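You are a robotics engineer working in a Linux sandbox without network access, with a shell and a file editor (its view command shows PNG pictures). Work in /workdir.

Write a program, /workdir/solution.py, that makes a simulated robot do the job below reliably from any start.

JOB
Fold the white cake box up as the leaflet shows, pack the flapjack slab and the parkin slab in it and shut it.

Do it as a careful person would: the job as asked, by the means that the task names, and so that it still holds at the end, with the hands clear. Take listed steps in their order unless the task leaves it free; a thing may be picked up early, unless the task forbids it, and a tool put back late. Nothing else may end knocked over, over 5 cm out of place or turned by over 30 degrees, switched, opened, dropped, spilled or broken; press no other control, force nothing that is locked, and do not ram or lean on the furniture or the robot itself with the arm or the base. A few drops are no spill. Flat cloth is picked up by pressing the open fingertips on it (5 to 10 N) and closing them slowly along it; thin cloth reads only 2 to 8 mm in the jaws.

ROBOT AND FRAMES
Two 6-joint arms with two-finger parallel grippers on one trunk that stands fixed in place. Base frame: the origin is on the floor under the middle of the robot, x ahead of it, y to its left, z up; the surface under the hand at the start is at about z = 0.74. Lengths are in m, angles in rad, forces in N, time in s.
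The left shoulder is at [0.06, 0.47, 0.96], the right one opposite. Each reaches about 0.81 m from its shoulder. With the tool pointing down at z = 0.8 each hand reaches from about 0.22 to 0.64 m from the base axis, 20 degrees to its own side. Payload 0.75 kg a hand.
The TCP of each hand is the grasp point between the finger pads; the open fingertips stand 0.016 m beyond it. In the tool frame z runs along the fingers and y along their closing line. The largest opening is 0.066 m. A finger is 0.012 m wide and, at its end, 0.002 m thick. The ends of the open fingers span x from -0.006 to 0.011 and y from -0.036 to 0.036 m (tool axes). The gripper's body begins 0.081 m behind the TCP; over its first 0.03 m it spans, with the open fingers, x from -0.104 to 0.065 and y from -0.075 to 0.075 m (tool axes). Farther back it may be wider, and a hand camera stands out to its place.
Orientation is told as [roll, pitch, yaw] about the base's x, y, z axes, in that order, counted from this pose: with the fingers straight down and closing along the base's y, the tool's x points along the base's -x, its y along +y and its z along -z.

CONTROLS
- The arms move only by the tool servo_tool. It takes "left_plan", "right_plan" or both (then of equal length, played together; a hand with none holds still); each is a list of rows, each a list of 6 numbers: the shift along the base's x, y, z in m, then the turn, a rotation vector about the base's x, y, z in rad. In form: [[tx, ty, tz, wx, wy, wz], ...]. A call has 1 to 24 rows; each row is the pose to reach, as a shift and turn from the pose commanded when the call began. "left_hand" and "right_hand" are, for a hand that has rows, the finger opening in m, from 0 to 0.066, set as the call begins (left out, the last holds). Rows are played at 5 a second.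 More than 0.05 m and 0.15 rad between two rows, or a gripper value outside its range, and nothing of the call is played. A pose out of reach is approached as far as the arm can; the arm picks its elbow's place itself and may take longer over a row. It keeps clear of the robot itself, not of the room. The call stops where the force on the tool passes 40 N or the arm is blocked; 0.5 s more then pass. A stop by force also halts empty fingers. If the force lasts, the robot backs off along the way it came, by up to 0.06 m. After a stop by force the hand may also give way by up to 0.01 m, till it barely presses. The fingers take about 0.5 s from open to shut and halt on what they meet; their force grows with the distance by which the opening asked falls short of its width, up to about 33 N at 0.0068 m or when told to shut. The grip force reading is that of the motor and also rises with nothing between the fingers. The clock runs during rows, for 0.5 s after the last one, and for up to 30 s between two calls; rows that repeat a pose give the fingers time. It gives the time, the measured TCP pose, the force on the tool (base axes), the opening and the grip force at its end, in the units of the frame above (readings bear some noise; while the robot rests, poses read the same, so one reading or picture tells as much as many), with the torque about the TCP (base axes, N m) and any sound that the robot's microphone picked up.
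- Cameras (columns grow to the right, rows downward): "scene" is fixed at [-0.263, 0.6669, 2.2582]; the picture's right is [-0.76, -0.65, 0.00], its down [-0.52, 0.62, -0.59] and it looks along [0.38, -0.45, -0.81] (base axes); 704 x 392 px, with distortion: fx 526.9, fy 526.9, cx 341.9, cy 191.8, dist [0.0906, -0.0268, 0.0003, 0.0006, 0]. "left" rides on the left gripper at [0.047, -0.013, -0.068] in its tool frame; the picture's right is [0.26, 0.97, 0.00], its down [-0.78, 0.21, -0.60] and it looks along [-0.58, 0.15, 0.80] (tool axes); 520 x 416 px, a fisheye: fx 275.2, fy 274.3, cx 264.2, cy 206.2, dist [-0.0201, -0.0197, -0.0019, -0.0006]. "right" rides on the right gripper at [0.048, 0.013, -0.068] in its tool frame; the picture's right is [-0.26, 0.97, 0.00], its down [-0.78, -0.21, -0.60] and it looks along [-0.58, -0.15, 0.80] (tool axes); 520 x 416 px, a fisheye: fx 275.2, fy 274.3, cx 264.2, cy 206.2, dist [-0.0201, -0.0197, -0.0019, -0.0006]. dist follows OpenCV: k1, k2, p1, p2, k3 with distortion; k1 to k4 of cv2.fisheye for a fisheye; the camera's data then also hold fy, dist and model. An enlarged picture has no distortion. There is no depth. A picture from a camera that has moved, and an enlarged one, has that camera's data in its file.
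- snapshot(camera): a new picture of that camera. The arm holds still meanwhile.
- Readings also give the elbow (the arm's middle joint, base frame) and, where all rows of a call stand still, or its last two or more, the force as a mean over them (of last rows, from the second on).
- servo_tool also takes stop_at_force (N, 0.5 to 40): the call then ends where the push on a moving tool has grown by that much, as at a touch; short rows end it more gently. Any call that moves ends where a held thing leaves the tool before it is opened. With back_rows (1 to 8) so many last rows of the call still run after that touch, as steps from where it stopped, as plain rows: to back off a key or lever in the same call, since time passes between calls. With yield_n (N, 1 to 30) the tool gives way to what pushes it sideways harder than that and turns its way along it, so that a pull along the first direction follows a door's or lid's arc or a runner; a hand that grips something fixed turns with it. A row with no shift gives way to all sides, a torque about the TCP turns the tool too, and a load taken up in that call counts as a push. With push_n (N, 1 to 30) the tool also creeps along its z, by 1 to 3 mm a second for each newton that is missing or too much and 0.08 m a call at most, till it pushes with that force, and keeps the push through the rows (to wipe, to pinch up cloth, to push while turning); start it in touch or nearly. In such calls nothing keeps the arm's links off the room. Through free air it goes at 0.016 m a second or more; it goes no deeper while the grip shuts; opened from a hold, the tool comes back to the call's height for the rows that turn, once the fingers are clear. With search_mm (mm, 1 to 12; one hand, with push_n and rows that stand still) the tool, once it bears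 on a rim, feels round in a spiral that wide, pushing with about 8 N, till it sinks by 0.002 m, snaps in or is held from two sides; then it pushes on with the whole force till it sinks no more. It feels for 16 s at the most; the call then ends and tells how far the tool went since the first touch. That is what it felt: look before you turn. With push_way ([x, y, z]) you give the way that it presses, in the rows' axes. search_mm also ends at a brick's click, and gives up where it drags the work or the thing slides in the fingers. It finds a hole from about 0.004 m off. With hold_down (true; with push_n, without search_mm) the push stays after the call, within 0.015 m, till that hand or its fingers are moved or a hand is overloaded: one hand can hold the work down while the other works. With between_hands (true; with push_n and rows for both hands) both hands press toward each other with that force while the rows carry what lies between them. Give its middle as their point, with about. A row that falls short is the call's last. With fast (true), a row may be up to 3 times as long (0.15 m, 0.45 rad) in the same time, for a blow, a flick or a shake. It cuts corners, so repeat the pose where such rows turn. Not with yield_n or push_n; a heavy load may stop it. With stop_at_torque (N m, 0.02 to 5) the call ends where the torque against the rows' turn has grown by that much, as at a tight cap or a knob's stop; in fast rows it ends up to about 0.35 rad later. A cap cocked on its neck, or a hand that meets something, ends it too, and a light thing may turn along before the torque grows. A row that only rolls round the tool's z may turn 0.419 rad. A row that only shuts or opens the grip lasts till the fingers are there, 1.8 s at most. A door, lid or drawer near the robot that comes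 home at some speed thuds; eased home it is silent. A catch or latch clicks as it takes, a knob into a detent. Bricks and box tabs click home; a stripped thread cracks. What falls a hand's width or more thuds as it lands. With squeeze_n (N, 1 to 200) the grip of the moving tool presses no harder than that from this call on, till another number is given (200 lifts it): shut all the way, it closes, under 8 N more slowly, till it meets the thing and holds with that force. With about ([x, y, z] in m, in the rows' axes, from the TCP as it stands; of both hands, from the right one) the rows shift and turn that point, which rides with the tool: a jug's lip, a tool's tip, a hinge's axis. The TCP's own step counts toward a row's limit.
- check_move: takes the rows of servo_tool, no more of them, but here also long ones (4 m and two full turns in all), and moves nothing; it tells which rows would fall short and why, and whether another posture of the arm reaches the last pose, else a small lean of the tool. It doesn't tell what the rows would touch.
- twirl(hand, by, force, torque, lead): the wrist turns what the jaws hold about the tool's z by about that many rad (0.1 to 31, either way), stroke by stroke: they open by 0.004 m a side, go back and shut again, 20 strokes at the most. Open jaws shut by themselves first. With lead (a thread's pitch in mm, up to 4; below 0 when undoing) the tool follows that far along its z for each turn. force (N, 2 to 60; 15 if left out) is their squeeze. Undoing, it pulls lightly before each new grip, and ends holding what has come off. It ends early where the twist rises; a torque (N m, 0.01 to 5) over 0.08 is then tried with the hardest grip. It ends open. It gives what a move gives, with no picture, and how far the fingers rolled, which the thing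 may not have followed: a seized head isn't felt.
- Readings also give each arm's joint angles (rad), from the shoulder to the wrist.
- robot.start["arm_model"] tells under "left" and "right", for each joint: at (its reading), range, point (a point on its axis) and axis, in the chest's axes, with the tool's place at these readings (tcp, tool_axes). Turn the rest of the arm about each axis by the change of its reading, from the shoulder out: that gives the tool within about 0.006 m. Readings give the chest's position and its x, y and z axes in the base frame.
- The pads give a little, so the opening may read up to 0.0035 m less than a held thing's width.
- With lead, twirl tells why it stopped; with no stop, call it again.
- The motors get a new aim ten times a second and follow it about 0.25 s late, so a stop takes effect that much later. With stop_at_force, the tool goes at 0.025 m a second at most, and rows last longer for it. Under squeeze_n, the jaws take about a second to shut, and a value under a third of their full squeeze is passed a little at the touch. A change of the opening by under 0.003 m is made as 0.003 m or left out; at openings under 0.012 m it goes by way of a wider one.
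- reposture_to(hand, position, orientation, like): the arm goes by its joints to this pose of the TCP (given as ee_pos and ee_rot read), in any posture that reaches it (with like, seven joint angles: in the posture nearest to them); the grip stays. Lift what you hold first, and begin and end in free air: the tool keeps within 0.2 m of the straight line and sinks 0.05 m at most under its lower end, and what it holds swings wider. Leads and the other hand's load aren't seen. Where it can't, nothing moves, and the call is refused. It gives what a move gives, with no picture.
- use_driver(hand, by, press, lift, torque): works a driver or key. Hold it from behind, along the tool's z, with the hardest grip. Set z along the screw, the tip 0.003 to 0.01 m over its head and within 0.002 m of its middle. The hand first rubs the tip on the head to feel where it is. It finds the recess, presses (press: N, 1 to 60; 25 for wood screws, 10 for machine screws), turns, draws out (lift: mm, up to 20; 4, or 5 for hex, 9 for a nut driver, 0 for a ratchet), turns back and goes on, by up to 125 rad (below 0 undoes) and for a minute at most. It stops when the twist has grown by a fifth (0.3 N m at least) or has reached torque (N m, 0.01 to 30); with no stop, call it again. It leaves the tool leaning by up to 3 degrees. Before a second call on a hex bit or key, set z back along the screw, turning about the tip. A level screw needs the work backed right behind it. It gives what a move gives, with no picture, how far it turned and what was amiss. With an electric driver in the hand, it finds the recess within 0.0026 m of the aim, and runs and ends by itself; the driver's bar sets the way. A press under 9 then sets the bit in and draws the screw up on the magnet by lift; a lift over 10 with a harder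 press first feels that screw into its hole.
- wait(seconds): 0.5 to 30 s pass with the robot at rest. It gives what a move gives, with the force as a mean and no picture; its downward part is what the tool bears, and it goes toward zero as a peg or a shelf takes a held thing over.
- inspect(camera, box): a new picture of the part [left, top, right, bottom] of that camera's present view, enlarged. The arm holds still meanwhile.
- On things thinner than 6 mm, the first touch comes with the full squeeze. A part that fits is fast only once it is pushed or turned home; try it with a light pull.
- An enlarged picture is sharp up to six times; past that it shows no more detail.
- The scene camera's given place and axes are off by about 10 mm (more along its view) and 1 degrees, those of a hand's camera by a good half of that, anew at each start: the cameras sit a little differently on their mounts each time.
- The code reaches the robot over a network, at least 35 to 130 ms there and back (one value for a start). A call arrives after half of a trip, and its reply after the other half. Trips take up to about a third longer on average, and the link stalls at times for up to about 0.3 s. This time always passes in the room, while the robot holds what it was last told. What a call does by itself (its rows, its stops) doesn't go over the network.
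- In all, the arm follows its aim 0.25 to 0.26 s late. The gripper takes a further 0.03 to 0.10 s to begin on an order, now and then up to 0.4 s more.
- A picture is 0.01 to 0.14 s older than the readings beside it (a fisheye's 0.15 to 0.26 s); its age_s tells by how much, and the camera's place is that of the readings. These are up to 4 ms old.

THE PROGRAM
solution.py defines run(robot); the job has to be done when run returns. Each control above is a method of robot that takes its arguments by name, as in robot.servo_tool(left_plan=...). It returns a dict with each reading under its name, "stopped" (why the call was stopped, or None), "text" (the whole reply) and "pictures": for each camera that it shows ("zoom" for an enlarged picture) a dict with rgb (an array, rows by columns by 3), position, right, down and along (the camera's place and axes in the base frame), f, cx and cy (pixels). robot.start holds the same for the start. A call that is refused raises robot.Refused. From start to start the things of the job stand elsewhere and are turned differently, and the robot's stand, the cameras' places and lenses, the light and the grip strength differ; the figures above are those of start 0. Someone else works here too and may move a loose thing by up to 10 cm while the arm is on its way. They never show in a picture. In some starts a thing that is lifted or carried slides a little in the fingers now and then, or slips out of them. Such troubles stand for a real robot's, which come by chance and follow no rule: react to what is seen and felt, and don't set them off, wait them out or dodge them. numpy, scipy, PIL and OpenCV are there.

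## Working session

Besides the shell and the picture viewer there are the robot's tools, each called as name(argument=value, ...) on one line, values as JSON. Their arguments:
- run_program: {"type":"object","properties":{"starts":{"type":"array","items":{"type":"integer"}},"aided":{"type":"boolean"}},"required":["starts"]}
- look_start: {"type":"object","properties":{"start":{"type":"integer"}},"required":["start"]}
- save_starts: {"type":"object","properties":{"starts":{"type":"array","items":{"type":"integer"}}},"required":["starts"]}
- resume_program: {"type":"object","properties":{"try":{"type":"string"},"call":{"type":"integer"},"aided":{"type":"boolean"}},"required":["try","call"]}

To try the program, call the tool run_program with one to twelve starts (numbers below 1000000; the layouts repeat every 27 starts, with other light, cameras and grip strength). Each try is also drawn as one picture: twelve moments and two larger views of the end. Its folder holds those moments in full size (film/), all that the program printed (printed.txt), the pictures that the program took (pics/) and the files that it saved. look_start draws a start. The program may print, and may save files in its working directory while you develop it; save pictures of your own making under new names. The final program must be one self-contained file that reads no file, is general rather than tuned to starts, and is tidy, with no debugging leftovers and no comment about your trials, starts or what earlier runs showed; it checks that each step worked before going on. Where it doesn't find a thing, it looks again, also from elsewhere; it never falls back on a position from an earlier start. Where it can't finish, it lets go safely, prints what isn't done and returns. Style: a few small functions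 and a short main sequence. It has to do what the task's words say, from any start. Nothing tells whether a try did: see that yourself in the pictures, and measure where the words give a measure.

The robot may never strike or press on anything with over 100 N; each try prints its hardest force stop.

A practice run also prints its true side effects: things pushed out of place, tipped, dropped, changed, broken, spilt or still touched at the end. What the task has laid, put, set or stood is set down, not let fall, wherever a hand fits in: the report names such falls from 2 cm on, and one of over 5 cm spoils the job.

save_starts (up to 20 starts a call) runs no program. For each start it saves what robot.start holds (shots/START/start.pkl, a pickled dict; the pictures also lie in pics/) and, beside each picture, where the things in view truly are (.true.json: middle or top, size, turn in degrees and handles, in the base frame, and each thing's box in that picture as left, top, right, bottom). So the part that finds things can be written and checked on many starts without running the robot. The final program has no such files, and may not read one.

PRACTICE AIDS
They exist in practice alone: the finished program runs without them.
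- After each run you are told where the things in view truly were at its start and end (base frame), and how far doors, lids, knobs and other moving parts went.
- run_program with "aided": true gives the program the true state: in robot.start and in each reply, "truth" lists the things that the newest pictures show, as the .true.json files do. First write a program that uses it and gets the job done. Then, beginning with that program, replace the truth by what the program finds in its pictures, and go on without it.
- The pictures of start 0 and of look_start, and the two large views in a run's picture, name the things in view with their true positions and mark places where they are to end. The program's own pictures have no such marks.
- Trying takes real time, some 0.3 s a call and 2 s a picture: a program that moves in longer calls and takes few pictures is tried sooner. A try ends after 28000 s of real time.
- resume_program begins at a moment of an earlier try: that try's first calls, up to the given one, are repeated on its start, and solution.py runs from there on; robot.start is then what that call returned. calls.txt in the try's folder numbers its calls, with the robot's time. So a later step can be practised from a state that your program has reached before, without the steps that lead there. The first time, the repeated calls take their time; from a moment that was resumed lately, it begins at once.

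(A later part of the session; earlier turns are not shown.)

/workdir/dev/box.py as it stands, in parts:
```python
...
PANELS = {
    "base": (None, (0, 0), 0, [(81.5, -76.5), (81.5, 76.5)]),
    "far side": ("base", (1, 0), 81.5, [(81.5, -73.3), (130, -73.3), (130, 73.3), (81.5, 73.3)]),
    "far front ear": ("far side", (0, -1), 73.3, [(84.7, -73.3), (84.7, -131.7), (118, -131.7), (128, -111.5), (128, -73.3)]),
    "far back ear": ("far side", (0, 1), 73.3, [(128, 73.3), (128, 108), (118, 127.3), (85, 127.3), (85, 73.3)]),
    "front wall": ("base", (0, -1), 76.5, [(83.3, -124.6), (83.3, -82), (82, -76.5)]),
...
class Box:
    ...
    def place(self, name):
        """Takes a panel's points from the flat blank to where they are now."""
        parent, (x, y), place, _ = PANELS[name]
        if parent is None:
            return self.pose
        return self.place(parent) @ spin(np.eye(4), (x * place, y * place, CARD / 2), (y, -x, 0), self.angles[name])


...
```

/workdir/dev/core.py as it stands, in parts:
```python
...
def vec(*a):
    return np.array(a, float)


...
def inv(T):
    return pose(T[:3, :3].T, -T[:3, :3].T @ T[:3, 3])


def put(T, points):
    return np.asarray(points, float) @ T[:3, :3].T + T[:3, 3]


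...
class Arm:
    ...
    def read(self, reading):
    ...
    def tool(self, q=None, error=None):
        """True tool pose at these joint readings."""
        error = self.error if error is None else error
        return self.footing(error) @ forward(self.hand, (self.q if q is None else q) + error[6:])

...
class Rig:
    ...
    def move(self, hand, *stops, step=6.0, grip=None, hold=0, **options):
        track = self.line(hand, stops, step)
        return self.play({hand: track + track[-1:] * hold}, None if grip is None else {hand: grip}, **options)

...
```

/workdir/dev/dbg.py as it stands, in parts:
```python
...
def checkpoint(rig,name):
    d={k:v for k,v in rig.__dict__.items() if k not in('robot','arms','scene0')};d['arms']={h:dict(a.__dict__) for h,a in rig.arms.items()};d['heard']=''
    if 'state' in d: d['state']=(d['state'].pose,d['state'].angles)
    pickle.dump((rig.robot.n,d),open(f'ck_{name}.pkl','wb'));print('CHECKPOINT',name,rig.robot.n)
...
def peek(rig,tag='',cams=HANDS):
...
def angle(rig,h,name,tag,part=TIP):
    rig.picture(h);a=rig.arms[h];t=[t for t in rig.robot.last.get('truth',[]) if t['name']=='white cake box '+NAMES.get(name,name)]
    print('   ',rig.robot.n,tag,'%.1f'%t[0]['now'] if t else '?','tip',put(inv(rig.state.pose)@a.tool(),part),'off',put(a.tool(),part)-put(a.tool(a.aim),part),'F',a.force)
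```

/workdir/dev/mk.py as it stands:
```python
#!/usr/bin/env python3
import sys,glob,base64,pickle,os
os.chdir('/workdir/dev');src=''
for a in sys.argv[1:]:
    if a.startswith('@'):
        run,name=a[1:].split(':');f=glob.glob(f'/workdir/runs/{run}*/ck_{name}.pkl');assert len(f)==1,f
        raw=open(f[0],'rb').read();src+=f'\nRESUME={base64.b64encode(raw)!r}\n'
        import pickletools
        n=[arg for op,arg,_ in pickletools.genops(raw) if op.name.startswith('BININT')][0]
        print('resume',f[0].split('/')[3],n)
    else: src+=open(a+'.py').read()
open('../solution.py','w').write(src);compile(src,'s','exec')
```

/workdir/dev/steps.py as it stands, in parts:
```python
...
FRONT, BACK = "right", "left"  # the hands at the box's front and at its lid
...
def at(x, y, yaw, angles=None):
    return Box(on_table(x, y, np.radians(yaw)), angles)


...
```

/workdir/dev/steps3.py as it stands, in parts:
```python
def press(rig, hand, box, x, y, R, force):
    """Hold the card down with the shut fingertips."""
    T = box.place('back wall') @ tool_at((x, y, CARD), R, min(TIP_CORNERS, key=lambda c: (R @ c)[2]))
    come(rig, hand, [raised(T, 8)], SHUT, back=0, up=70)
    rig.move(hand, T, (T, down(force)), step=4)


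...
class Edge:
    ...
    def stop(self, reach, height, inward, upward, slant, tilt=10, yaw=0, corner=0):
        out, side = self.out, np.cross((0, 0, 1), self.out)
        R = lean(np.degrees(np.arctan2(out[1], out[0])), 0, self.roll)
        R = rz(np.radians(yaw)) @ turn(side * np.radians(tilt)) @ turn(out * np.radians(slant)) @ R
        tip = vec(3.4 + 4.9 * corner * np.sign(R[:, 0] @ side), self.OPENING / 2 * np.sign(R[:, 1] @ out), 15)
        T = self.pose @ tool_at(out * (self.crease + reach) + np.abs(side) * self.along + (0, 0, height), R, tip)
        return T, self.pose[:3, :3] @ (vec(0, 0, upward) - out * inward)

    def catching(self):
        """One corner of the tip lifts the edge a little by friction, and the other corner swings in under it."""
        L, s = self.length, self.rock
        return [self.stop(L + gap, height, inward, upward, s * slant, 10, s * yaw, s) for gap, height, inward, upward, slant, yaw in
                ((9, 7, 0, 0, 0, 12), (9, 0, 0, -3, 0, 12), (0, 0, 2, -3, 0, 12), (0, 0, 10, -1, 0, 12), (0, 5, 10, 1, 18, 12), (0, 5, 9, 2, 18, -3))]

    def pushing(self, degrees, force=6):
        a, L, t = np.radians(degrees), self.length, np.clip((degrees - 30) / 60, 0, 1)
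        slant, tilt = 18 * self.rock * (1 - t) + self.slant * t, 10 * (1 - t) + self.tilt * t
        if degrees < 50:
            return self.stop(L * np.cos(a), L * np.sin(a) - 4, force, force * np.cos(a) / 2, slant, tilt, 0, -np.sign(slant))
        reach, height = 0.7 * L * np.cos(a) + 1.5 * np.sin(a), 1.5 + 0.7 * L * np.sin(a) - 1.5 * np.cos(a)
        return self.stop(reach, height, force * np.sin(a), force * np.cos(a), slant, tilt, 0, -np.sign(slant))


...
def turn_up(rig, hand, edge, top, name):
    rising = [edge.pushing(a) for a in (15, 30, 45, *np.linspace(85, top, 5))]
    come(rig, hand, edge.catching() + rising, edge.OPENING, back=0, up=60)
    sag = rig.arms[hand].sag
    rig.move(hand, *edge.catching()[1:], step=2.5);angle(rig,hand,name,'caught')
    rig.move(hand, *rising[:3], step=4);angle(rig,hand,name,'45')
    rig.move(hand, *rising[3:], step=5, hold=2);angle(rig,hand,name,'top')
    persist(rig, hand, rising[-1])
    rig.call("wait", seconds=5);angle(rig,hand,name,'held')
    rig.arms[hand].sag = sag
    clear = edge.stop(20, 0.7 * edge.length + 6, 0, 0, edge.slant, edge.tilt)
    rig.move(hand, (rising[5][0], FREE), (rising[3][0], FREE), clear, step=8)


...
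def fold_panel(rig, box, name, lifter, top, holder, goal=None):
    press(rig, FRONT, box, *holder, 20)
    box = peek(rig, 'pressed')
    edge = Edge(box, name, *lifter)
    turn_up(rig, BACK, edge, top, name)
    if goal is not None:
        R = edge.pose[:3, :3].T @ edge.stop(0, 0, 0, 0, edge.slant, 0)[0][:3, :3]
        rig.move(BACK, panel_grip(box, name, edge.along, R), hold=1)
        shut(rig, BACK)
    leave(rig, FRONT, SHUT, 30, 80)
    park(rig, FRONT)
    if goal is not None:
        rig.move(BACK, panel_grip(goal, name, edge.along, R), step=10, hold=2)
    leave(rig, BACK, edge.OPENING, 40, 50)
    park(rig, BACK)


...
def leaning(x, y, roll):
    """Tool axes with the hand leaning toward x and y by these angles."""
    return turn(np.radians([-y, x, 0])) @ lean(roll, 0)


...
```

resume_program(try="034_start11", call=282, aided=true)

```text
start 11: the program ran to its end; ended at 731 s after 139 calls; force stops 0; side effects: none; picture: runs/040_start11/film.png
truly, at the start (base frame, m): white cake box middle [0.336, 0.004, 0.741], turned 1.0 degrees; flapjack slab middle [0.413, -0.319, 0.75], turned -60.0 degrees; white cake box inside top [0.336, 0.006, 0.743], turned 1.0 degrees; parkin slab middle [0.545, 0.309, 0.75], turned 88.0 degrees; white cake box back wall middle [0.333, 0.105, 0.741], turned to -0.0 degrees (shut 90.0, open 0.0); white cake box lid middle [0.331, 0.2, 0.741], turned to 0.0 degrees (shut 90.0, open 0.0); white cake box left back ear middle [0.228, 0.102, 0.741], turned to 0.0 degrees (shut 90.0, open 0.0); white cake box right back ear middle [0.439, 0.107, 0.741], turned to 0.0 degrees (shut 90.0, open 0.0); white cake box left lid wing middle [0.236, 0.201, 0.741], turned to 0.0 degrees (shut 90.0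, open 0.0); white cake box right lid wing middle [0.427, 0.206, 0.741], turned to 0.0 degrees (shut 90.0, open 0.0); white cake box lid flap middle [0.329, 0.291, 0.741], turned to 0.0 degrees (shut 90.0, open 0.0); white cake box left side middle [0.23, 0.002, 0.741], turned to -0.0 degrees (shut 90.0, open 0.0); white cake box right side middle [0.441, 0.007, 0.741], turned to -0.0 degrees (shut 90.0, open 0.0); white cake box left front ear middle [0.232, -0.101, 0.741], turned to -0.0 degrees (shut 90.0, open 0.0); white cake box front wall middle [0.338, -0.097, 0.741], turned to -0.0 degrees (shut 90.0, open 0.0); white cake box wall top middle [0.338, -0.124, 0.741], turned to -0.0 degrees (shut 90.0, open 0.0)
truly, at the end (base frame, m): white cake box middle [0.425, -0.157, 0.788], turned 2.0 degrees; flapjack slab middle [0.569, -0.451, 0.75], turned 0.0 degrees; white cake box inside top [0.425, -0.155, 0.788], turned 2.0 degrees; parkin slab middle [0.545, 0.309, 0.75], turned 88.0 degrees; white cake box left front ear middle [0.374, -0.203, 0.852], turned to 89.6 degrees (shut 90.0, open 0.0); white cake box wall top middle [0.426, -0.187, 0.871], turned to 80.8 degrees (shut 90.0, open 0.0); white cake box front wall middle [0.427, -0.204, 0.853], turned to 89.5 degrees (shut 90.0, open 0.0); white cake box inner wall middle [0.427, -0.198, 0.85], turned to 98.2 degrees (shut 90.0, open 0.0); white cake box left side middle [0.343, -0.146, 0.807], turned to 88.8 degrees (shut 90.0, open 0.0); white cake box right side middle [0.506, -0.14, 0.807], turned to 89.1 degrees (shut 90.0, open 0.0); white cake box lid flap middle [0.415, 0.1, 0.76], turned to 73.4 degrees (shut 90.0, open 0.0); white cake box left back ear middle [0.367, -0.084, 0.761], turned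 to 84.2 degrees (shut 90.0, open 0.0); white cake box right back ear middle [0.477, -0.081, 0.762], turned to 85.1 degrees (shut 90.0, open 0.0); white cake box back wall middle [0.422, -0.072, 0.741], turned to 37.1 degrees (shut 90.0, open 0.0); white cake box left lid wing middle [0.323, 0.023, 0.742], turned to 0.1 degrees (shut 90.0, open 0.0); white cake box lid middle [0.418, 0.023, 0.741], turned to -0.0 degrees (shut 90.0, open 0.0)
truly, parts that move: white cake box back wall turns from 90 (shut) to 0 (open) degrees: -0 at the start, -0 to 84.3 on the way, 37.1 at the end; white cake box lid turns from 90 (shut) to 0 (open) degrees: 0 at the start, -0.8 to 0.3 on the way, -0 at the end; white cake box left back ear turns from 90 (shut) to 0 (open) degrees: 0 at the start, 0 to 89.1 on the way, 84.2 at the end; white cake box right back ear turns from 90 (shut) to 0 (open) degrees: 0 at the start, 0 to 89.1 on the way, 85.1 at the end; white cake box left lid wing turns from 90 (shut) to 0 (open) degrees: 0 at the start, 0 to 8.7 on the way, 0.1 at the end; white cake box right lid wing turns from 90 (shut) to 0 (open) degrees: 0 at the start, 0 to 162.6 on the way, 88 at the end; white cake box lid flap turns from 90 (shut) to 0 (open) degrees: 0 at the start, 0 to 125.8 on the way, 73.4 at the end; white cake box left side turns from 90 (shut) to 0 (open) degrees: -0 at the start, -0 to 89.8 on the way, 88.8 at the end
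1  37.2] off [ 3.8 -1.3  1. ] F [-3.  -8.3  8.7] M [0.05, 0.1, 0.05] w 0.0 23.1
303 90 | R=89 Rf=90? Rb=89 front=90 top=81 inner=90? back=84 Rw=1 L=89 Lf=90? Lb=89 | [347.6 -23.7  77.6] [-84.2  -0.3   0.4]
    303 90 r [  3.2 -77.6  36.8] off [3.2 1.1 2. ] F [-0.1 -2.6  9.5] M [0.15, 0.06, 0.01] w 0.0 22.6
307 back | R=89 Rf=90? Rb=85 front=90 top=81 inner=90? back=38 Rw=1 L=89 Lf=90? Lb=84 | [347.9 -75.8  47.4] [-37.9  -0.1   0.4]
    307 back r [ -1.8 -84.6  40.7] off [-2.   1.9 -1.1] F [ 4.   3.2 -2.4] M [-0.04, -0.02, -0.05] w 0.0 22.7
316 V | R=89 Rf=90? Rb=85 front=90 top=81 inner=98 back=38 Rw=1 L=89 Lf=90 Lb=84 | [348.  -75.8  47.3] [-37.8  -0.    0.4]
CHECKPOINT V 316
327 pressed | R=89 Rf=90? Rb=85 front=90 top=81 inner=98 back=38 Rw=1 L=89 Lf=90 Lb=84 | [347.9 -75.8  47.2] [-37.8  -0.1   0.4]
    334 caught 6.3 tip [ 93.1 201.4 105.4] off [-2.5  3.4 -0.3] F [ 9.7 -1.9 -3.3]
    336 45 32.7 tip [ 87.9 186.  120.5] off [ 3.1  8.5 -2.8] F [ 9.5 -0.5 -5.1]
    338 top 162.6 tip [ 31.3 187.5 112.3] off [-0.7  4.6 -3.6] F [1.5 1.2 5.1]
    342 held 151.8 tip [ 33.1 180.8 112.3] off [ 1.1 -0.7  0.6] F [3.8 0.5 0.8]
354 fw | R=89 Rf=90? Rb=85 front=90 top=81 inner=98 back=38 Rw=1? L=89 Lf=90 Lb=84 | [ 424.2 -157.7   46.7] [-37.2  -0.6   1.6]
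CHECKPOINT fw 354
362 pressed | R=89 Rf=90? Rb=85 front=90 top=81 inner=98 back=37 Rw=88 L=89 Lf=90 Lb=84 | [ 423.9 -157.7   46.6] [-37.2  -0.6   1.6]
    370 caught 8.7 tip [-94.  197.4 103.6] off [1.5 0.1 2.4] F [-8.9  3.7 -0.5]
    372 45 0.1 tip [-71.5 175.1 121.6] off [13.1  1.7  6.4] F [ 3.8 -3.7 -2.4]
    374 top 0.1 tip [-30.5 190.3 110.1] off [ 1.3  6.6 -5.3] F [-3.5  3.6  1.7]
    378 held 0.1 tip [-32.4 179.8 111.6] off [-0.4 -1.   2.3] F [ 2.7 -3.3 -3.5]
390 nw | R=89 Rf=90? Rb=85 front=90 top=81 inner=98 back=37 Rw=88? L=89 Lf=90 Lb=84 | [ 424.2 -157.7   46.6] [-37.1  -0.7   1.6]
CHECKPOINT nw 390
398 pressed | R=89 Rf=90? Rb=85 front=90 top=81 inner=98 back=37 Rw=88 L=89 Lf=90 Lb=84 | [ 424.2 -157.8   46.5] [-37.1  -0.6   1.6]
    403 caught 6.9 tip [  2.  236.9 131.3] off [ 2.5 -1.7  0.9] F [-9.5 12.9  2. ]
    405 45 37.1 tip [ -1.8 218.  145.6] off [6.9 2.2 0.8] F [ 7.6 -0.8 -3.1]
    407 top 125.2 tip [ -4.8 183.7 121.2] off [ 4.   1.7 -2.4] F [-3.8  6.9  3.8]
    411 held 125.8 tip [-10.9 179.1 122.4] off [-2.  -1.4  1.3] F [ 1.2  3.  -1.1]
421 flap | R=89 Rf=90? Rb=85 front=90 top=81 inner=98 back=37 Rw=88? flap=73 L=89 Lf=90 Lb=84 | [ 425.1 -158.4   46.5] [-37.1  -0.6   2.1]
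CHECKPOINT flap 421
```

```bash
cd /workdir/dev; head -8 ../runs/040_start11/printed.txt | cut -c1-170; python3 - <<'E'
s=open('steps3.py').read()
s=s.replace('''            return self.stop(L * np.cos(a), L * np.sin(a) - 4, force, force * np.cos(a) / 2, slant, tilt, 0, -np.sign(slant))''','''            return self.stop(L * np.cos(a), L * np.sin(a) - 4, np.interp(degrees, (30, 45), (12, 8)), 3, slant, tilt, -3 * self.rock, -self.rock)''')
s=s.replace("(0, 5, 9, 2, 18, -3)","(0, 5, 12, 2, 18, -3)")
s=s.replace("np.clip((degrees - 30) / 60, 0, 1)","np.clip((degrees - 45) / 45, 0, 1)").replace("10 * (1 - t) + self.tilt * t","np.interp(degrees, (0, 30), (10, self.tilt))")
s=s.replace("def pushing(self, degrees, force=6)","def pushing(self, degrees, force=5)")
open('steps3.py','w').write(s)
E
cat > e23.py <<'E'
@guarded
def run(rig):
    box=rig.state
    fold_panel(rig,box,'near wing',(231,-90,1,17,22),160,(34,178,leaning(-11,-28,-17)),at(371,-142,0));box=peek(rig,'nw');checkpoint(rig,'nw')
    fold_panel(rig,box,'flap',(-4,90,1,5,30),130,(16,142,leaning(-2,-20,139)));box=peek(rig,'flap',('left','right','scene'));checkpoint(rig,'flap')
E
./mk.py core see box track steps steps2 steps3 slab dbg @040:fw e23
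```

```text
294 0 | R=89 Rf=90? Rb=86 front=90 top=89 inner=90 Rw=1 L=90 Lf=90 Lb=80 | [348.2 -90.9   0. ] [0.  0.  0.5]
    294 0 r [  0.5 -78.8  21.8] off [ 0.6 -0.2  1.8] F [ -4.  -10.1   3.4] M [-0.05, -0.03, 0.16] w 0.0 23.6
297 30 | R=89 Rf=90? Rb=85 front=90 top=89 inner=90 back=23 Rw=1 L=89 Lf=90 Lb=81 | [348.1 -85.4  30.2] [-23.1   0.1   0.5]
    297 30 r [  3.6 -77.4  36.8] off [ 3.9 -2.7 -0.6] F [ 0.2 -8.3 -0.8] M [0.03, 0.05, 0.08] w 0.0 23.2
300 60 | R=89 Rf=90? Rb=87 front=90 top=81 inner=90? back=53 Rw=1 L=89 Lf=90? Lb=86 | [347.9 -61.2  61.9] [-53.5  -0.1   0.4]
    300 60 r [  3.7 -77.1  37.2] off [ 3.8 -1.3  1. ] F [-3.  -8.3  8.7] M [0.05, 0.1, 0.05] w 0.0 23.1
303 90 | R=89 Rf=90? Rb=89 front=90 top=81 inner=90? back=84 Rw=1 L=89 Lf=90? Lb=89 | [347.6 -23.7  77.6] [-84.2  -0.3   0.4]
    303 90 r [  3.2 -77.6  36.8] off [3.2 1.1 2. ] F [-0.1 -2.6  9.5] M [0.15, 0.06, 0.01] w 0.0 22.6
resume 040_start11 354
```

resume_program(try="040_start11", call=354, aided=true)

```text
start 11: the program ran to its end; ended at 729 s after 66 calls; force stops 0; side effects: none; picture: runs/041_start11/film.png
truly, at the start (base frame, m): white cake box middle [0.336, 0.004, 0.741], turned 1.0 degrees; flapjack slab middle [0.413, -0.319, 0.75], turned -60.0 degrees; white cake box inside top [0.336, 0.006, 0.743], turned 1.0 degrees; parkin slab middle [0.545, 0.309, 0.75], turned 88.0 degrees; white cake box back wall middle [0.333, 0.105, 0.741], turned to -0.0 degrees (shut 90.0, open 0.0); white cake box lid middle [0.331, 0.2, 0.741], turned to 0.0 degrees (shut 90.0, open 0.0); white cake box left back ear middle [0.228, 0.102, 0.741], turned to 0.0 degrees (shut 90.0, open 0.0); white cake box right back ear middle [0.439, 0.107, 0.741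], turned to 0.0 degrees (shut 90.0, open 0.0); white cake box left lid wing middle [0.236, 0.201, 0.741], turned to 0.0 degrees (shut 90.0, open 0.0); white cake box right lid wing middle [0.427, 0.206, 0.741], turned to 0.0 degrees (shut 90.0, open 0.0); white cake box lid flap middle [0.329, 0.291, 0.741], turned to 0.0 degrees (shut 90.0, open 0.0); white cake box left side middle [0.23, 0.002, 0.741], turned to -0.0 degrees (shut 90.0, open 0.0); white cake box right side middle [0.441, 0.007, 0.741], turned to -0.0 degrees (shut 90.0, open 0.0); white cake box left front ear middle [0.232, -0.101, 0.741], turned to -0.0 degrees (shut 90.0, open 0.0); white cake box front wall middle [0.338, -0.097, 0.741], turned to -0.0 degrees (shut 90.0, open 0.0); white cake box wall top middle [0.338, -0.124, 0.741], turned to -0.0 degrees (shut 90.0, open 0.0)
truly, at the end (base frame, m): white cake box middle [0.426, -0.157, 0.788], turned 2.0 degrees; flapjack slab middle [0.569, -0.451, 0.75], turned 0.0 degrees; white cake box inside top [0.426, -0.155, 0.788], turned 2.0 degrees; parkin slab middle [0.545, 0.309, 0.75], turned 88.0 degrees; white cake box left front ear middle [0.375, -0.203, 0.852], turned to 89.6 degrees (shut 90.0, open 0.0); white cake box wall top middle [0.427, -0.186, 0.871], turned to 80.8 degrees (shut 90.0, open 0.0); white cake box front wall middle [0.427, -0.203, 0.853], turned to 89.5 degrees (shut 90.0, open 0.0); white cake box inner wall middle [0.427, -0.197, 0.85], turned to 98.2 degrees (shut 90.0, open 0.0); white cake box left side middle [0.343, -0.145, 0.807], turned to 88.8 degrees (shut 90.0, open 0.0); white cake box right side middle [0.507, -0.139, 0.807], turned to 89.1 degrees (shut 90.0, open 0.0); white cake box lid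 flap middle [0.416, 0.101, 0.76], turned to 73.6 degrees (shut 90.0, open 0.0); white cake box left back ear middle [0.368, -0.084, 0.761], turned to 84.2 degrees (shut 90.0, open 0.0); white cake box right back ear middle [0.478, -0.08, 0.762], turned to 85.1 degrees (shut 90.0, open 0.0); white cake box back wall middle [0.422, -0.072, 0.741], turned to 37.0 degrees (shut 90.0, open 0.0); white cake box left lid wing middle [0.323, 0.023, 0.742], turned to 0.8 degrees (shut 90.0, open 0.0); white cake box lid middle [0.419, 0.024, 0.741], turned to -0.0 degrees (shut 90.0, open 0.0)
truly, parts that move: white cake box back wall turns from 90 (shut) to 0 (open) degrees: -0 at the start, -0 to 84.3 on the way, 37 at the end; white cake box lid turns from 90 (shut) to 0 (open) degrees: 0 at the start, -0.8 to 0.9 on the way, -0 at the end; white cake box left back ear turns from 90 (shut) to 0 (open) degrees: 0 at the start, 0 to 89.1 on the way, 84.2 at the end; white cake box right back ear turns from 90 (shut) to 0 (open) degrees: 0 at the start, 0 to 89.1 on the way, 85.1 at the end; white cake box left lid wing turns from 90 (shut) to 0 (open) degrees: 0 at the start, 0 to 0.9 on the way, 0.8 at the end; white cake box right lid wing turns from 90 (shut) to 0 (open) degrees: 0 at the start, 0 to 162.6 on the way, 88 at the end; white cake box lid flap turns from 90 (shut) to 0 (open) degrees: 0 at the start, 0 to 125.6 on the way, 73.6 at the end; white cake box left side turns from 90 (shut) to 0 (open) degrees: -0 at the start, -0 to 89.8 on the way, 88.8 at the end
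366 pressed | R=89 Rf=90? Rb=85 front=90 top=81 inner=98 back=37 Rw=88 L=89 Lf=90? Lb=84 | [ 424.1 -157.7   46.6] [-37.2  -0.6   1.6]
    371 caught 0.9 tip [-78.9 194.5 106.8] off [16.6  0.1  6.5] F [-2.5  0.4  1.4]
    373 45 0.9 tip [-74.  172.6 122.4] off [12.2  1.3  5. ] F [-0.2  1.  -3.8]
    375 top 0.9 tip [-33.  188.3 105.5] off [-2.2  2.  -5.7] F [-2.4  3.3  2.2]
    379 held 0.9 tip [-29.8 184.5 110.6] off [1.  2.3 0.7] F [ 3.2 -3.8 -2.5]
391 nw | R=89 Rf=90? Rb=85 front=90 top=81 inner=98 back=37 Rw=88 L=89 Lf=90? Lb=84 | [ 424.3 -157.6   46.6] [-37.1  -0.6   1.7]
CHECKPOINT nw 391
397 pressed | R=89 Rf=90? Rb=85 front=90 top=81 inner=98 back=37 Rw=88 L=89 Lf=90? Lb=84 | [ 424.3 -157.5   46.6] [-37.2  -0.7   1.7]
    402 caught 9.8 tip [  0.9 235.4 132.6] off [ 1.4 -2.1  2.6] F [-9.5 14.9  2.4]
    404 45 47.8 tip [ -7.  208.9 150.1] off [ 2.7 -5.3  4.1] F [ 1.7  3.  -6.5]
    406 top 122.1 tip [ -6.3 183.1 122.9] off [ 2.5  2.2 -0.9] F [-4.9  6.6  2.8]
    410 held 125.6 tip [ -8.8 179.4 123. ] off [ 0.1 -0.7  1.4] F [ 4.5  0.3 -1.8]
420 flap | R=89 Rf=90? Rb=85 front=90 top=81 inner=98 back=37 Rw=88 flap=74 L=89 Lf=90 Lb=84 | [ 425.8 -157.8   46.6] [-37.1  -0.7   2.1]
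CHECKPOINT flap 420
```

```bash
cd /workdir/dev; python3 - <<'E'
s=open('steps3.py').read()
a=s.index('        L, s = self.length, self.rock');b=s.index('    def pushing')
s=s[:a]+'''        L, s = self.length, self.rock
        return [self.stop(L + gap, height, inward, upward, s * slant, 10, s * yaw, -s) for gap, height, inward, upward, slant, yaw in
                ((11, 7, 0, 0, 0, 12), (11, 0, 0, -7, 0, 12), (2, 0, 6, -7, 0, 12), (2, 0, 14, -7, 0, 12), (2, 0, 14, -7, 20, 12), (-1, 0, 14, -6, 20, -3))]

'''+s[b:]
s=s.replace("18 * self.rock * (1 - t)","20 * self.rock * (1 - t)").replace("press(rig, FRONT, box, *holder, 20)","press(rig, FRONT, box, *holder, 24)")
s=s.replace("""    rig.move(hand, *edge.catching()[1:], step=2.5);angle(rig,hand,name,'caught')
    rig.move(hand, *rising[:3], step=4);angle(rig,hand,name,'45')
""","""    for k,stop in enumerate(edge.catching()[1:]+rising[:3]):
        rig.move(hand, stop, step=3);angle(rig,hand,name,k,edge.tip)
""")
s=s.replace("        tip = vec(3.4 + 4.9 * corner","        tip = self.tip = vec(3.4 + 4.9 * corner")
open('steps3.py','w').write(s)
s=open('dbg.py').read()
s=s.replace("put(inv(rig.state.pose)@a.tool(),part),'off',put(a.tool(),part)-put(a.tool(a.aim),part),'F',a.force)\n","put(inv(rig.state.place(PANELS[name][0]))@a.tool(),part),'off',put(a.tool(),part)-put(a.tool(a.aim),part),'F',a.force)\n")
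open('dbg.py','w').write(s)
E
cat > e23.py <<'E'
@guarded
def run(rig):
    box=rig.state
    fold_panel(rig,box,'near wing',(231,-90,1,17,22),160,(34,178,leaning(-11,-28,-17)),at(371,-142,0));box=peek(rig,'nw');checkpoint(rig,'nw')
E
./mk.py core see box track steps steps2 steps3 slab dbg @040:fw e23
```

```text
resume 040_start11 354
```

resume_program(try="040_start11", call=354, aided=true)

```text
start 11: the program ran to its end; ended at 683 s after 46 calls; force stops 0; side effects: none; picture: runs/042_start11/film.png
truly, at the start (base frame, m): white cake box middle [0.336, 0.004, 0.741], turned 1.0 degrees; flapjack slab middle [0.413, -0.319, 0.75], turned -60.0 degrees; white cake box inside top [0.336, 0.006, 0.743], turned 1.0 degrees; parkin slab middle [0.545, 0.309, 0.75], turned 88.0 degrees; white cake box back wall middle [0.333, 0.105, 0.741], turned to -0.0 degrees (shut 90.0, open 0.0); white cake box lid middle [0.331, 0.2, 0.741], turned to 0.0 degrees (shut 90.0, open 0.0); white cake box left back ear middle [0.228, 0.102, 0.741], turned to 0.0 degrees (shut 90.0, open 0.0); white cake box right back ear middle [0.439, 0.107, 0.741], turned to 0.0 degrees (shut 90.0, open 0.0); white cake box left lid wing middle [0.236, 0.201, 0.741], turned to 0.0 degrees (shut 90.0, open 0.0); white cake box right lid wing middle [0.427, 0.206, 0.741], turned to 0.0 degrees (shut 90.0, open 0.0); white cake box lid flap middle [0.329, 0.291, 0.741], turned to 0.0 degrees (shut 90.0, open 0.0); white cake box left side middle [0.23, 0.002, 0.741], turned to -0.0 degrees (shut 90.0, open 0.0); white cake box right side middle [0.441, 0.007, 0.741], turned to -0.0 degrees (shut 90.0, open 0.0); white cake box left front ear middle [0.232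, -0.101, 0.741], turned to -0.0 degrees (shut 90.0, open 0.0); white cake box front wall middle [0.338, -0.097, 0.741], turned to -0.0 degrees (shut 90.0, open 0.0); white cake box wall top middle [0.338, -0.124, 0.741], turned to -0.0 degrees (shut 90.0, open 0.0)
truly, at the end (base frame, m): white cake box middle [0.424, -0.157, 0.788], turned 2.0 degrees; flapjack slab middle [0.569, -0.451, 0.75], turned 0.0 degrees; white cake box inside top [0.424, -0.154, 0.788], turned 2.0 degrees; parkin slab middle [0.545, 0.309, 0.75], turned 88.0 degrees; white cake box wall top middle [0.425, -0.186, 0.871], turned to 80.8 degrees (shut 90.0, open 0.0); white cake box front wall middle [0.426, -0.203, 0.853], turned to 89.5 degrees (shut 90.0, open 0.0); white cake box inner wall middle [0.425, -0.197, 0.85], turned to 98.2 degrees (shut 90.0, open 0.0); white cake box left side middle [0.342, -0.145, 0.807], turned to 88.8 degrees (shut 90.0, open 0.0); white cake box right side middle [0.506, -0.14, 0.807], turned to 89.2 degrees (shut 90.0, open 0.0); white cake box left back ear middle [0.367, -0.083, 0.761], turned to 84.2 degrees (shut 90.0, open 0.0); white cake box lid flap middle [0.416, 0.115, 0.742], turned to 0.5 degrees (shut 90.0, open 0.0); white cake box right back ear middle [0.477, -0.08, 0.762], turned to 85.1 degrees (shut 90.0, open 0.0); white cake box back wall middle [0.422, -0.072, 0.742], turned to 37.1 degrees (shut 90.0, open 0.0); white cake box left lid wing middle [0.324, 0.024, 0.742], turned to 0.0 degrees (shut 90.0, open 0.0); white cake box lid middle [0.419, 0.024, 0.742], turned to -0.0 degrees (shut 90.0, open 0.0); white cake box right lid wing middle [0.496, 0.029, 0.76], turned to 88.0 degrees (shut 90.0, open 0.0)
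truly, parts that move: white cake box back wall turns from 90 (shut) to 0 (open) degrees: -0 at the start, -0 to 37.5 on the way, 37.1 at the end; white cake box lid turns from 90 (shut) to 0 (open) degrees: 0 at the start, -0.3 to 0 on the way, -0 at the end; white cake box left back ear turns from 90 (shut) to 0 (open) degrees: 0 at the start, 0 to 84.3 on the way, 84.2 at the end; white cake box right back ear turns from 90 (shut) to 0 (open) degrees: 0 at the start, 0 to 85.1 on the way, 85.1 at the end; white cake box left lid wing turns from 90 (shut) to 0 (open) degrees: 0 at the start, 0 to 6.4 on the way, 0 at the end; white cake box right lid wing turns from 90 (shut) to 0 (open) degrees: 0 at the start, 0 to 88.1 on the way, 88 at the end; white cake box lid flap turns from 90 (shut) to 0 (open) degrees: 0 at the start, 0 to 0.5 on the way, 0.5 at the end; white cake box left side turns from 90 (shut) to 0 (open) degrees: -0 at the start, -0 to 88.8 on the way, 88.8 at the end
363 pressed | R=89 Rf=90? Rb=85 front=90 top=81 inner=98 back=37 Rw=88 L=89 Lf=90? Lb=84 | [ 424.  -157.7   46.6] [-37.2  -0.6   1.6]
    368 0 0.2 tip [-129.8  231.2    0.5] off [-1.1  0.2  0.5] F [-2.1  4.1 14.9]
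    370 1 0.2 tip [-128.4  231.     0.6] off [-8.7 -0.3  0.6] F [-13.3  12.3  18.5]
    372 2 0.2 tip [-121.4  230.1    0.8] off [-1.7 -0.9  0.8] F [-12.9   6.9  14.4]
    374 3 -0.0 tip [-116.8  229.5    0.7] off [ 2.9 -1.5  0.7] F [-2.1 -5.1  1.4]
    376 4 -0.0 tip [-115.6  229.2    0.7] off [ 1.2 -1.7  0.7] F [-11.7   7.3  10.9]
    378 5 6.4 tip [-115.4  229.3    5.4] off [ 1.  -1.6 -1.1] F [-3.4 -3.8 -5.3]
    380 6 0.0 tip [-95.4 232.4  22.3] off [16.8  1.9  6. ] F [ 3.3 -4.2 -3.1]
    382 7 0.0 tip [-95.8 231.2  28.3] off [10.   0.5  3.5] F [-0.3 -0.2 -3.2]
    384 top 0.0 tip [-32.8 228.7  15.6] off [-2.   2.3 -6.6] F [-2.1  3.6  1.6]
    388 held 0.0 tip [-28.1 227.1  24.3] off [2.7 0.8 2.1] F [ 3.5 -3.1 -3.3]
400 nw | R=89 Rf=90? Rb=85 front=90 top=81 inner=98 back=37 Rw=88 L=89 Lf=90? Lb=84 | [ 424.4 -157.8   46.6] [-37.   -0.6   1.6]
CHECKPOINT nw 400
```

```bash
cd /workdir/dev; python3 - <<'E'
s=open('steps3.py').read()
a=s.index('        L, s = self.length, self.rock');b=s.index('    def pushing')
s=s[:a]+'''        L, s = self.length, self.rock
        return [self.stop(L + gap, height, inward, upward, s * slant, 10, s * yaw, s) for gap, height, inward, upward, slant, yaw in
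                ((8, 7, 0, 0, 0, 12), (8, 0, 0, -1, 0, 12), (0, 0, 4, -1, 0, 12), (0, 0, 18, -1, 0, 12), (0, 5, 18, 1, 20, 12), (0, 5, 18, 2, 20, -3))]

'''+s[b:]
s=s.replace("(30, 45), (12, 8)","(15, 45), (18, 9)").replace("*holder, 24)","*holder, 27)")
open('steps3.py','w').write(s)
E
./mk.py core see box track steps steps2 steps3 slab dbg @040:fw e23
```

```text
resume 040_start11 354
```

resume_program(try="040_start11", call=354, aided=true)

```text
start 11: the program ran to its end; ended at 686 s after 48 calls; force stops 0; side effects: none; picture: runs/043_start11/film.png
truly, at the start (base frame, m): white cake box middle [0.336, 0.004, 0.741], turned 1.0 degrees; flapjack slab middle [0.413, -0.319, 0.75], turned -60.0 degrees; white cake box inside top [0.336, 0.006, 0.743], turned 1.0 degrees; parkin slab middle [0.545, 0.309, 0.75], turned 88.0 degrees; white cake box back wall middle [0.333, 0.105, 0.741], turned to -0.0 degrees (shut 90.0, open 0.0); white cake box lid middle [0.331, 0.2, 0.741], turned to 0.0 degrees (shut 90.0, open 0.0); white cake box left back ear middle [0.228, 0.102, 0.741], turned to 0.0 degrees (shut 90.0, open 0.0); white cake box right back ear middle [0.439, 0.107, 0.741], turned to 0.0 degrees (shut 90.0, open 0.0); white cake box left lid wing middle [0.236, 0.201, 0.741], turned to 0.0 degrees (shut 90.0, open 0.0); white cake box right lid wing middle [0.427, 0.206, 0.741], turned to 0.0 degrees (shut 90.0, open 0.0); white cake box lid flap middle [0.329, 0.291, 0.741], turned to 0.0 degrees (shut 90.0, open 0.0); white cake box left side middle [0.23, 0.002, 0.741], turned to -0.0 degrees (shut 90.0, open 0.0); white cake box right side middle [0.441, 0.007, 0.741], turned to -0.0 degrees (shut 90.0,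 open 0.0); white cake box left front ear middle [0.232, -0.101, 0.741], turned to -0.0 degrees (shut 90.0, open 0.0); white cake box front wall middle [0.338, -0.097, 0.741], turned to -0.0 degrees (shut 90.0, open 0.0); white cake box wall top middle [0.338, -0.124, 0.741], turned to -0.0 degrees (shut 90.0, open 0.0)
truly, at the end (base frame, m): white cake box middle [0.377, -0.128, 0.787], turned 1.0 degrees; flapjack slab middle [0.569, -0.451, 0.75], turned 0.0 degrees; white cake box inside top [0.377, -0.126, 0.787], turned 1.0 degrees; parkin slab middle [0.545, 0.309, 0.75], turned 88.0 degrees; white cake box wall top middle [0.378, -0.158, 0.87], turned to 80.8 degrees (shut 90.0, open 0.0); white cake box front wall middle [0.378, -0.175, 0.852], turned to 89.5 degrees (shut 90.0, open 0.0); white cake box inner wall middle [0.378, -0.169, 0.849], turned to 98.2 degrees (shut 90.0, open 0.0); white cake box left side middle [0.295, -0.115, 0.807], turned to 88.8 degrees (shut 90.0, open 0.0); white cake box right side middle [0.459, -0.113, 0.807], turned to 89.2 degrees (shut 90.0, open 0.0); white cake box lid flap middle [0.374, 0.144, 0.742], turned to 0.5 degrees (shut 90.0, open 0.0); white cake box left back ear middle [0.321, -0.053, 0.762], turned to 84.1 degrees (shut 90.0, open 0.0); white cake box left lid wing middle [0.298, 0.055, 0.76], turned to 89.5 degrees (shut 90.0, open 0.0); white cake box right back ear middle [0.431, -0.052, 0.762], turned to 85.1 degrees (shut 90.0, open 0.0); white cake box right lid wing middle [0.453, 0.057, 0.76], turned to 88.0 degrees (shut 90.0, open 0.0); white cake box lid middle [0.375, 0.053, 0.742], turned to -0.0 degrees (shut 90.0, open 0.0); white cake box back wall middle [0.376, -0.042, 0.742],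 turned to 36.6 degrees (shut 90.0, open 0.0)
truly, parts that move: white cake box back wall turns from 90 (shut) to 0 (open) degrees: -0 at the start, -0 to 37.5 on the way, 36.6 at the end; white cake box lid turns from 90 (shut) to 0 (open) degrees: 0 at the start, -0.3 to 0 on the way, -0 at the end; white cake box left back ear turns from 90 (shut) to 0 (open) degrees: 0 at the start, 0 to 84.3 on the way, 84.1 at the end; white cake box right back ear turns from 90 (shut) to 0 (open) degrees: 0 at the start, 0 to 85.1 on the way, 85.1 at the end; white cake box left lid wing turns from 90 (shut) to 0 (open) degrees: 0 at the start, 0 to 159.2 on the way, 89.5 at the end; white cake box right lid wing turns from 90 (shut) to 0 (open) degrees: 0 at the start, 0 to 88.1 on the way, 88 at the end; white cake box lid flap turns from 90 (shut) to 0 (open) degrees: 0 at the start, 0 to 0.5 on the way, 0.5 at the end; white cake box left side turns from 90 (shut) to 0 (open) degrees: -0 at the start, -0 to 88.8 on the way, 88.8 at the end
362 pressed | R=89 Rf=90? Rb=85 front=90 top=81 inner=98 back=37 Rw=88 L=89 Lf=90? Lb=84 | [ 424.  -157.7   46.6] [-37.2  -0.6   1.6]
    370 0 0.2 tip [-125.6  231.     0.7] off [0.1 0.  0.7] F [-4.6  6.   5.4]
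    372 1 0.2 tip [-116.4  232.     0.7] off [1.3 1.  0.7] F [-5.3  4.5  2.9]
    374 2 0.3 tip [-113.7  232.3    1. ] off [4.  1.4 1. ] F [-13.3   3.7   0.7]
    376 3 5.7 tip [-113.5  232.6    4.2] off [ 4.2  1.7 -0.8] F [-6.5 -3.2 -4.5]
    378 4 7.9 tip [-114.   232.1    6. ] off [3.6 1.2 1. ] F [-15.1   8.7   0.6]
    380 5 5.9 tip [-112.5  229.7    4.4] off [ 5.   8.  -5.3] F [-7.4  0.4 -5.9]
    382 6 20.0 tip [-110.3  228.7   14.2] off [ 3.4  6.9 -5.3] F [-5.3  0.4 -6.2]
    384 7 35.0 tip [-106.5  226.4   23.1] off [ 0.9  4.6 -4.8] F [-6.6  3.9 -5.1]
    386 top 149.6 tip [-33.4 222.5  24.2] off [-2.5 -3.9  2. ] F [-3.4  0.2  6.2]
    390 held 159.2 tip [-32.  226.9  20.8] off [-1.1  0.6 -1.5] F [ 0.2 -5.   4.6]
402 nw | R=89 Rf=90? Rb=85 front=90 top=81 inner=98 back=37 Rw=88 L=89 Lf=90? Lb=84 Lw=90 | [ 377.3 -129.    46.1] [-36.5  -0.1   0.7]
CHECKPOINT nw 402
```

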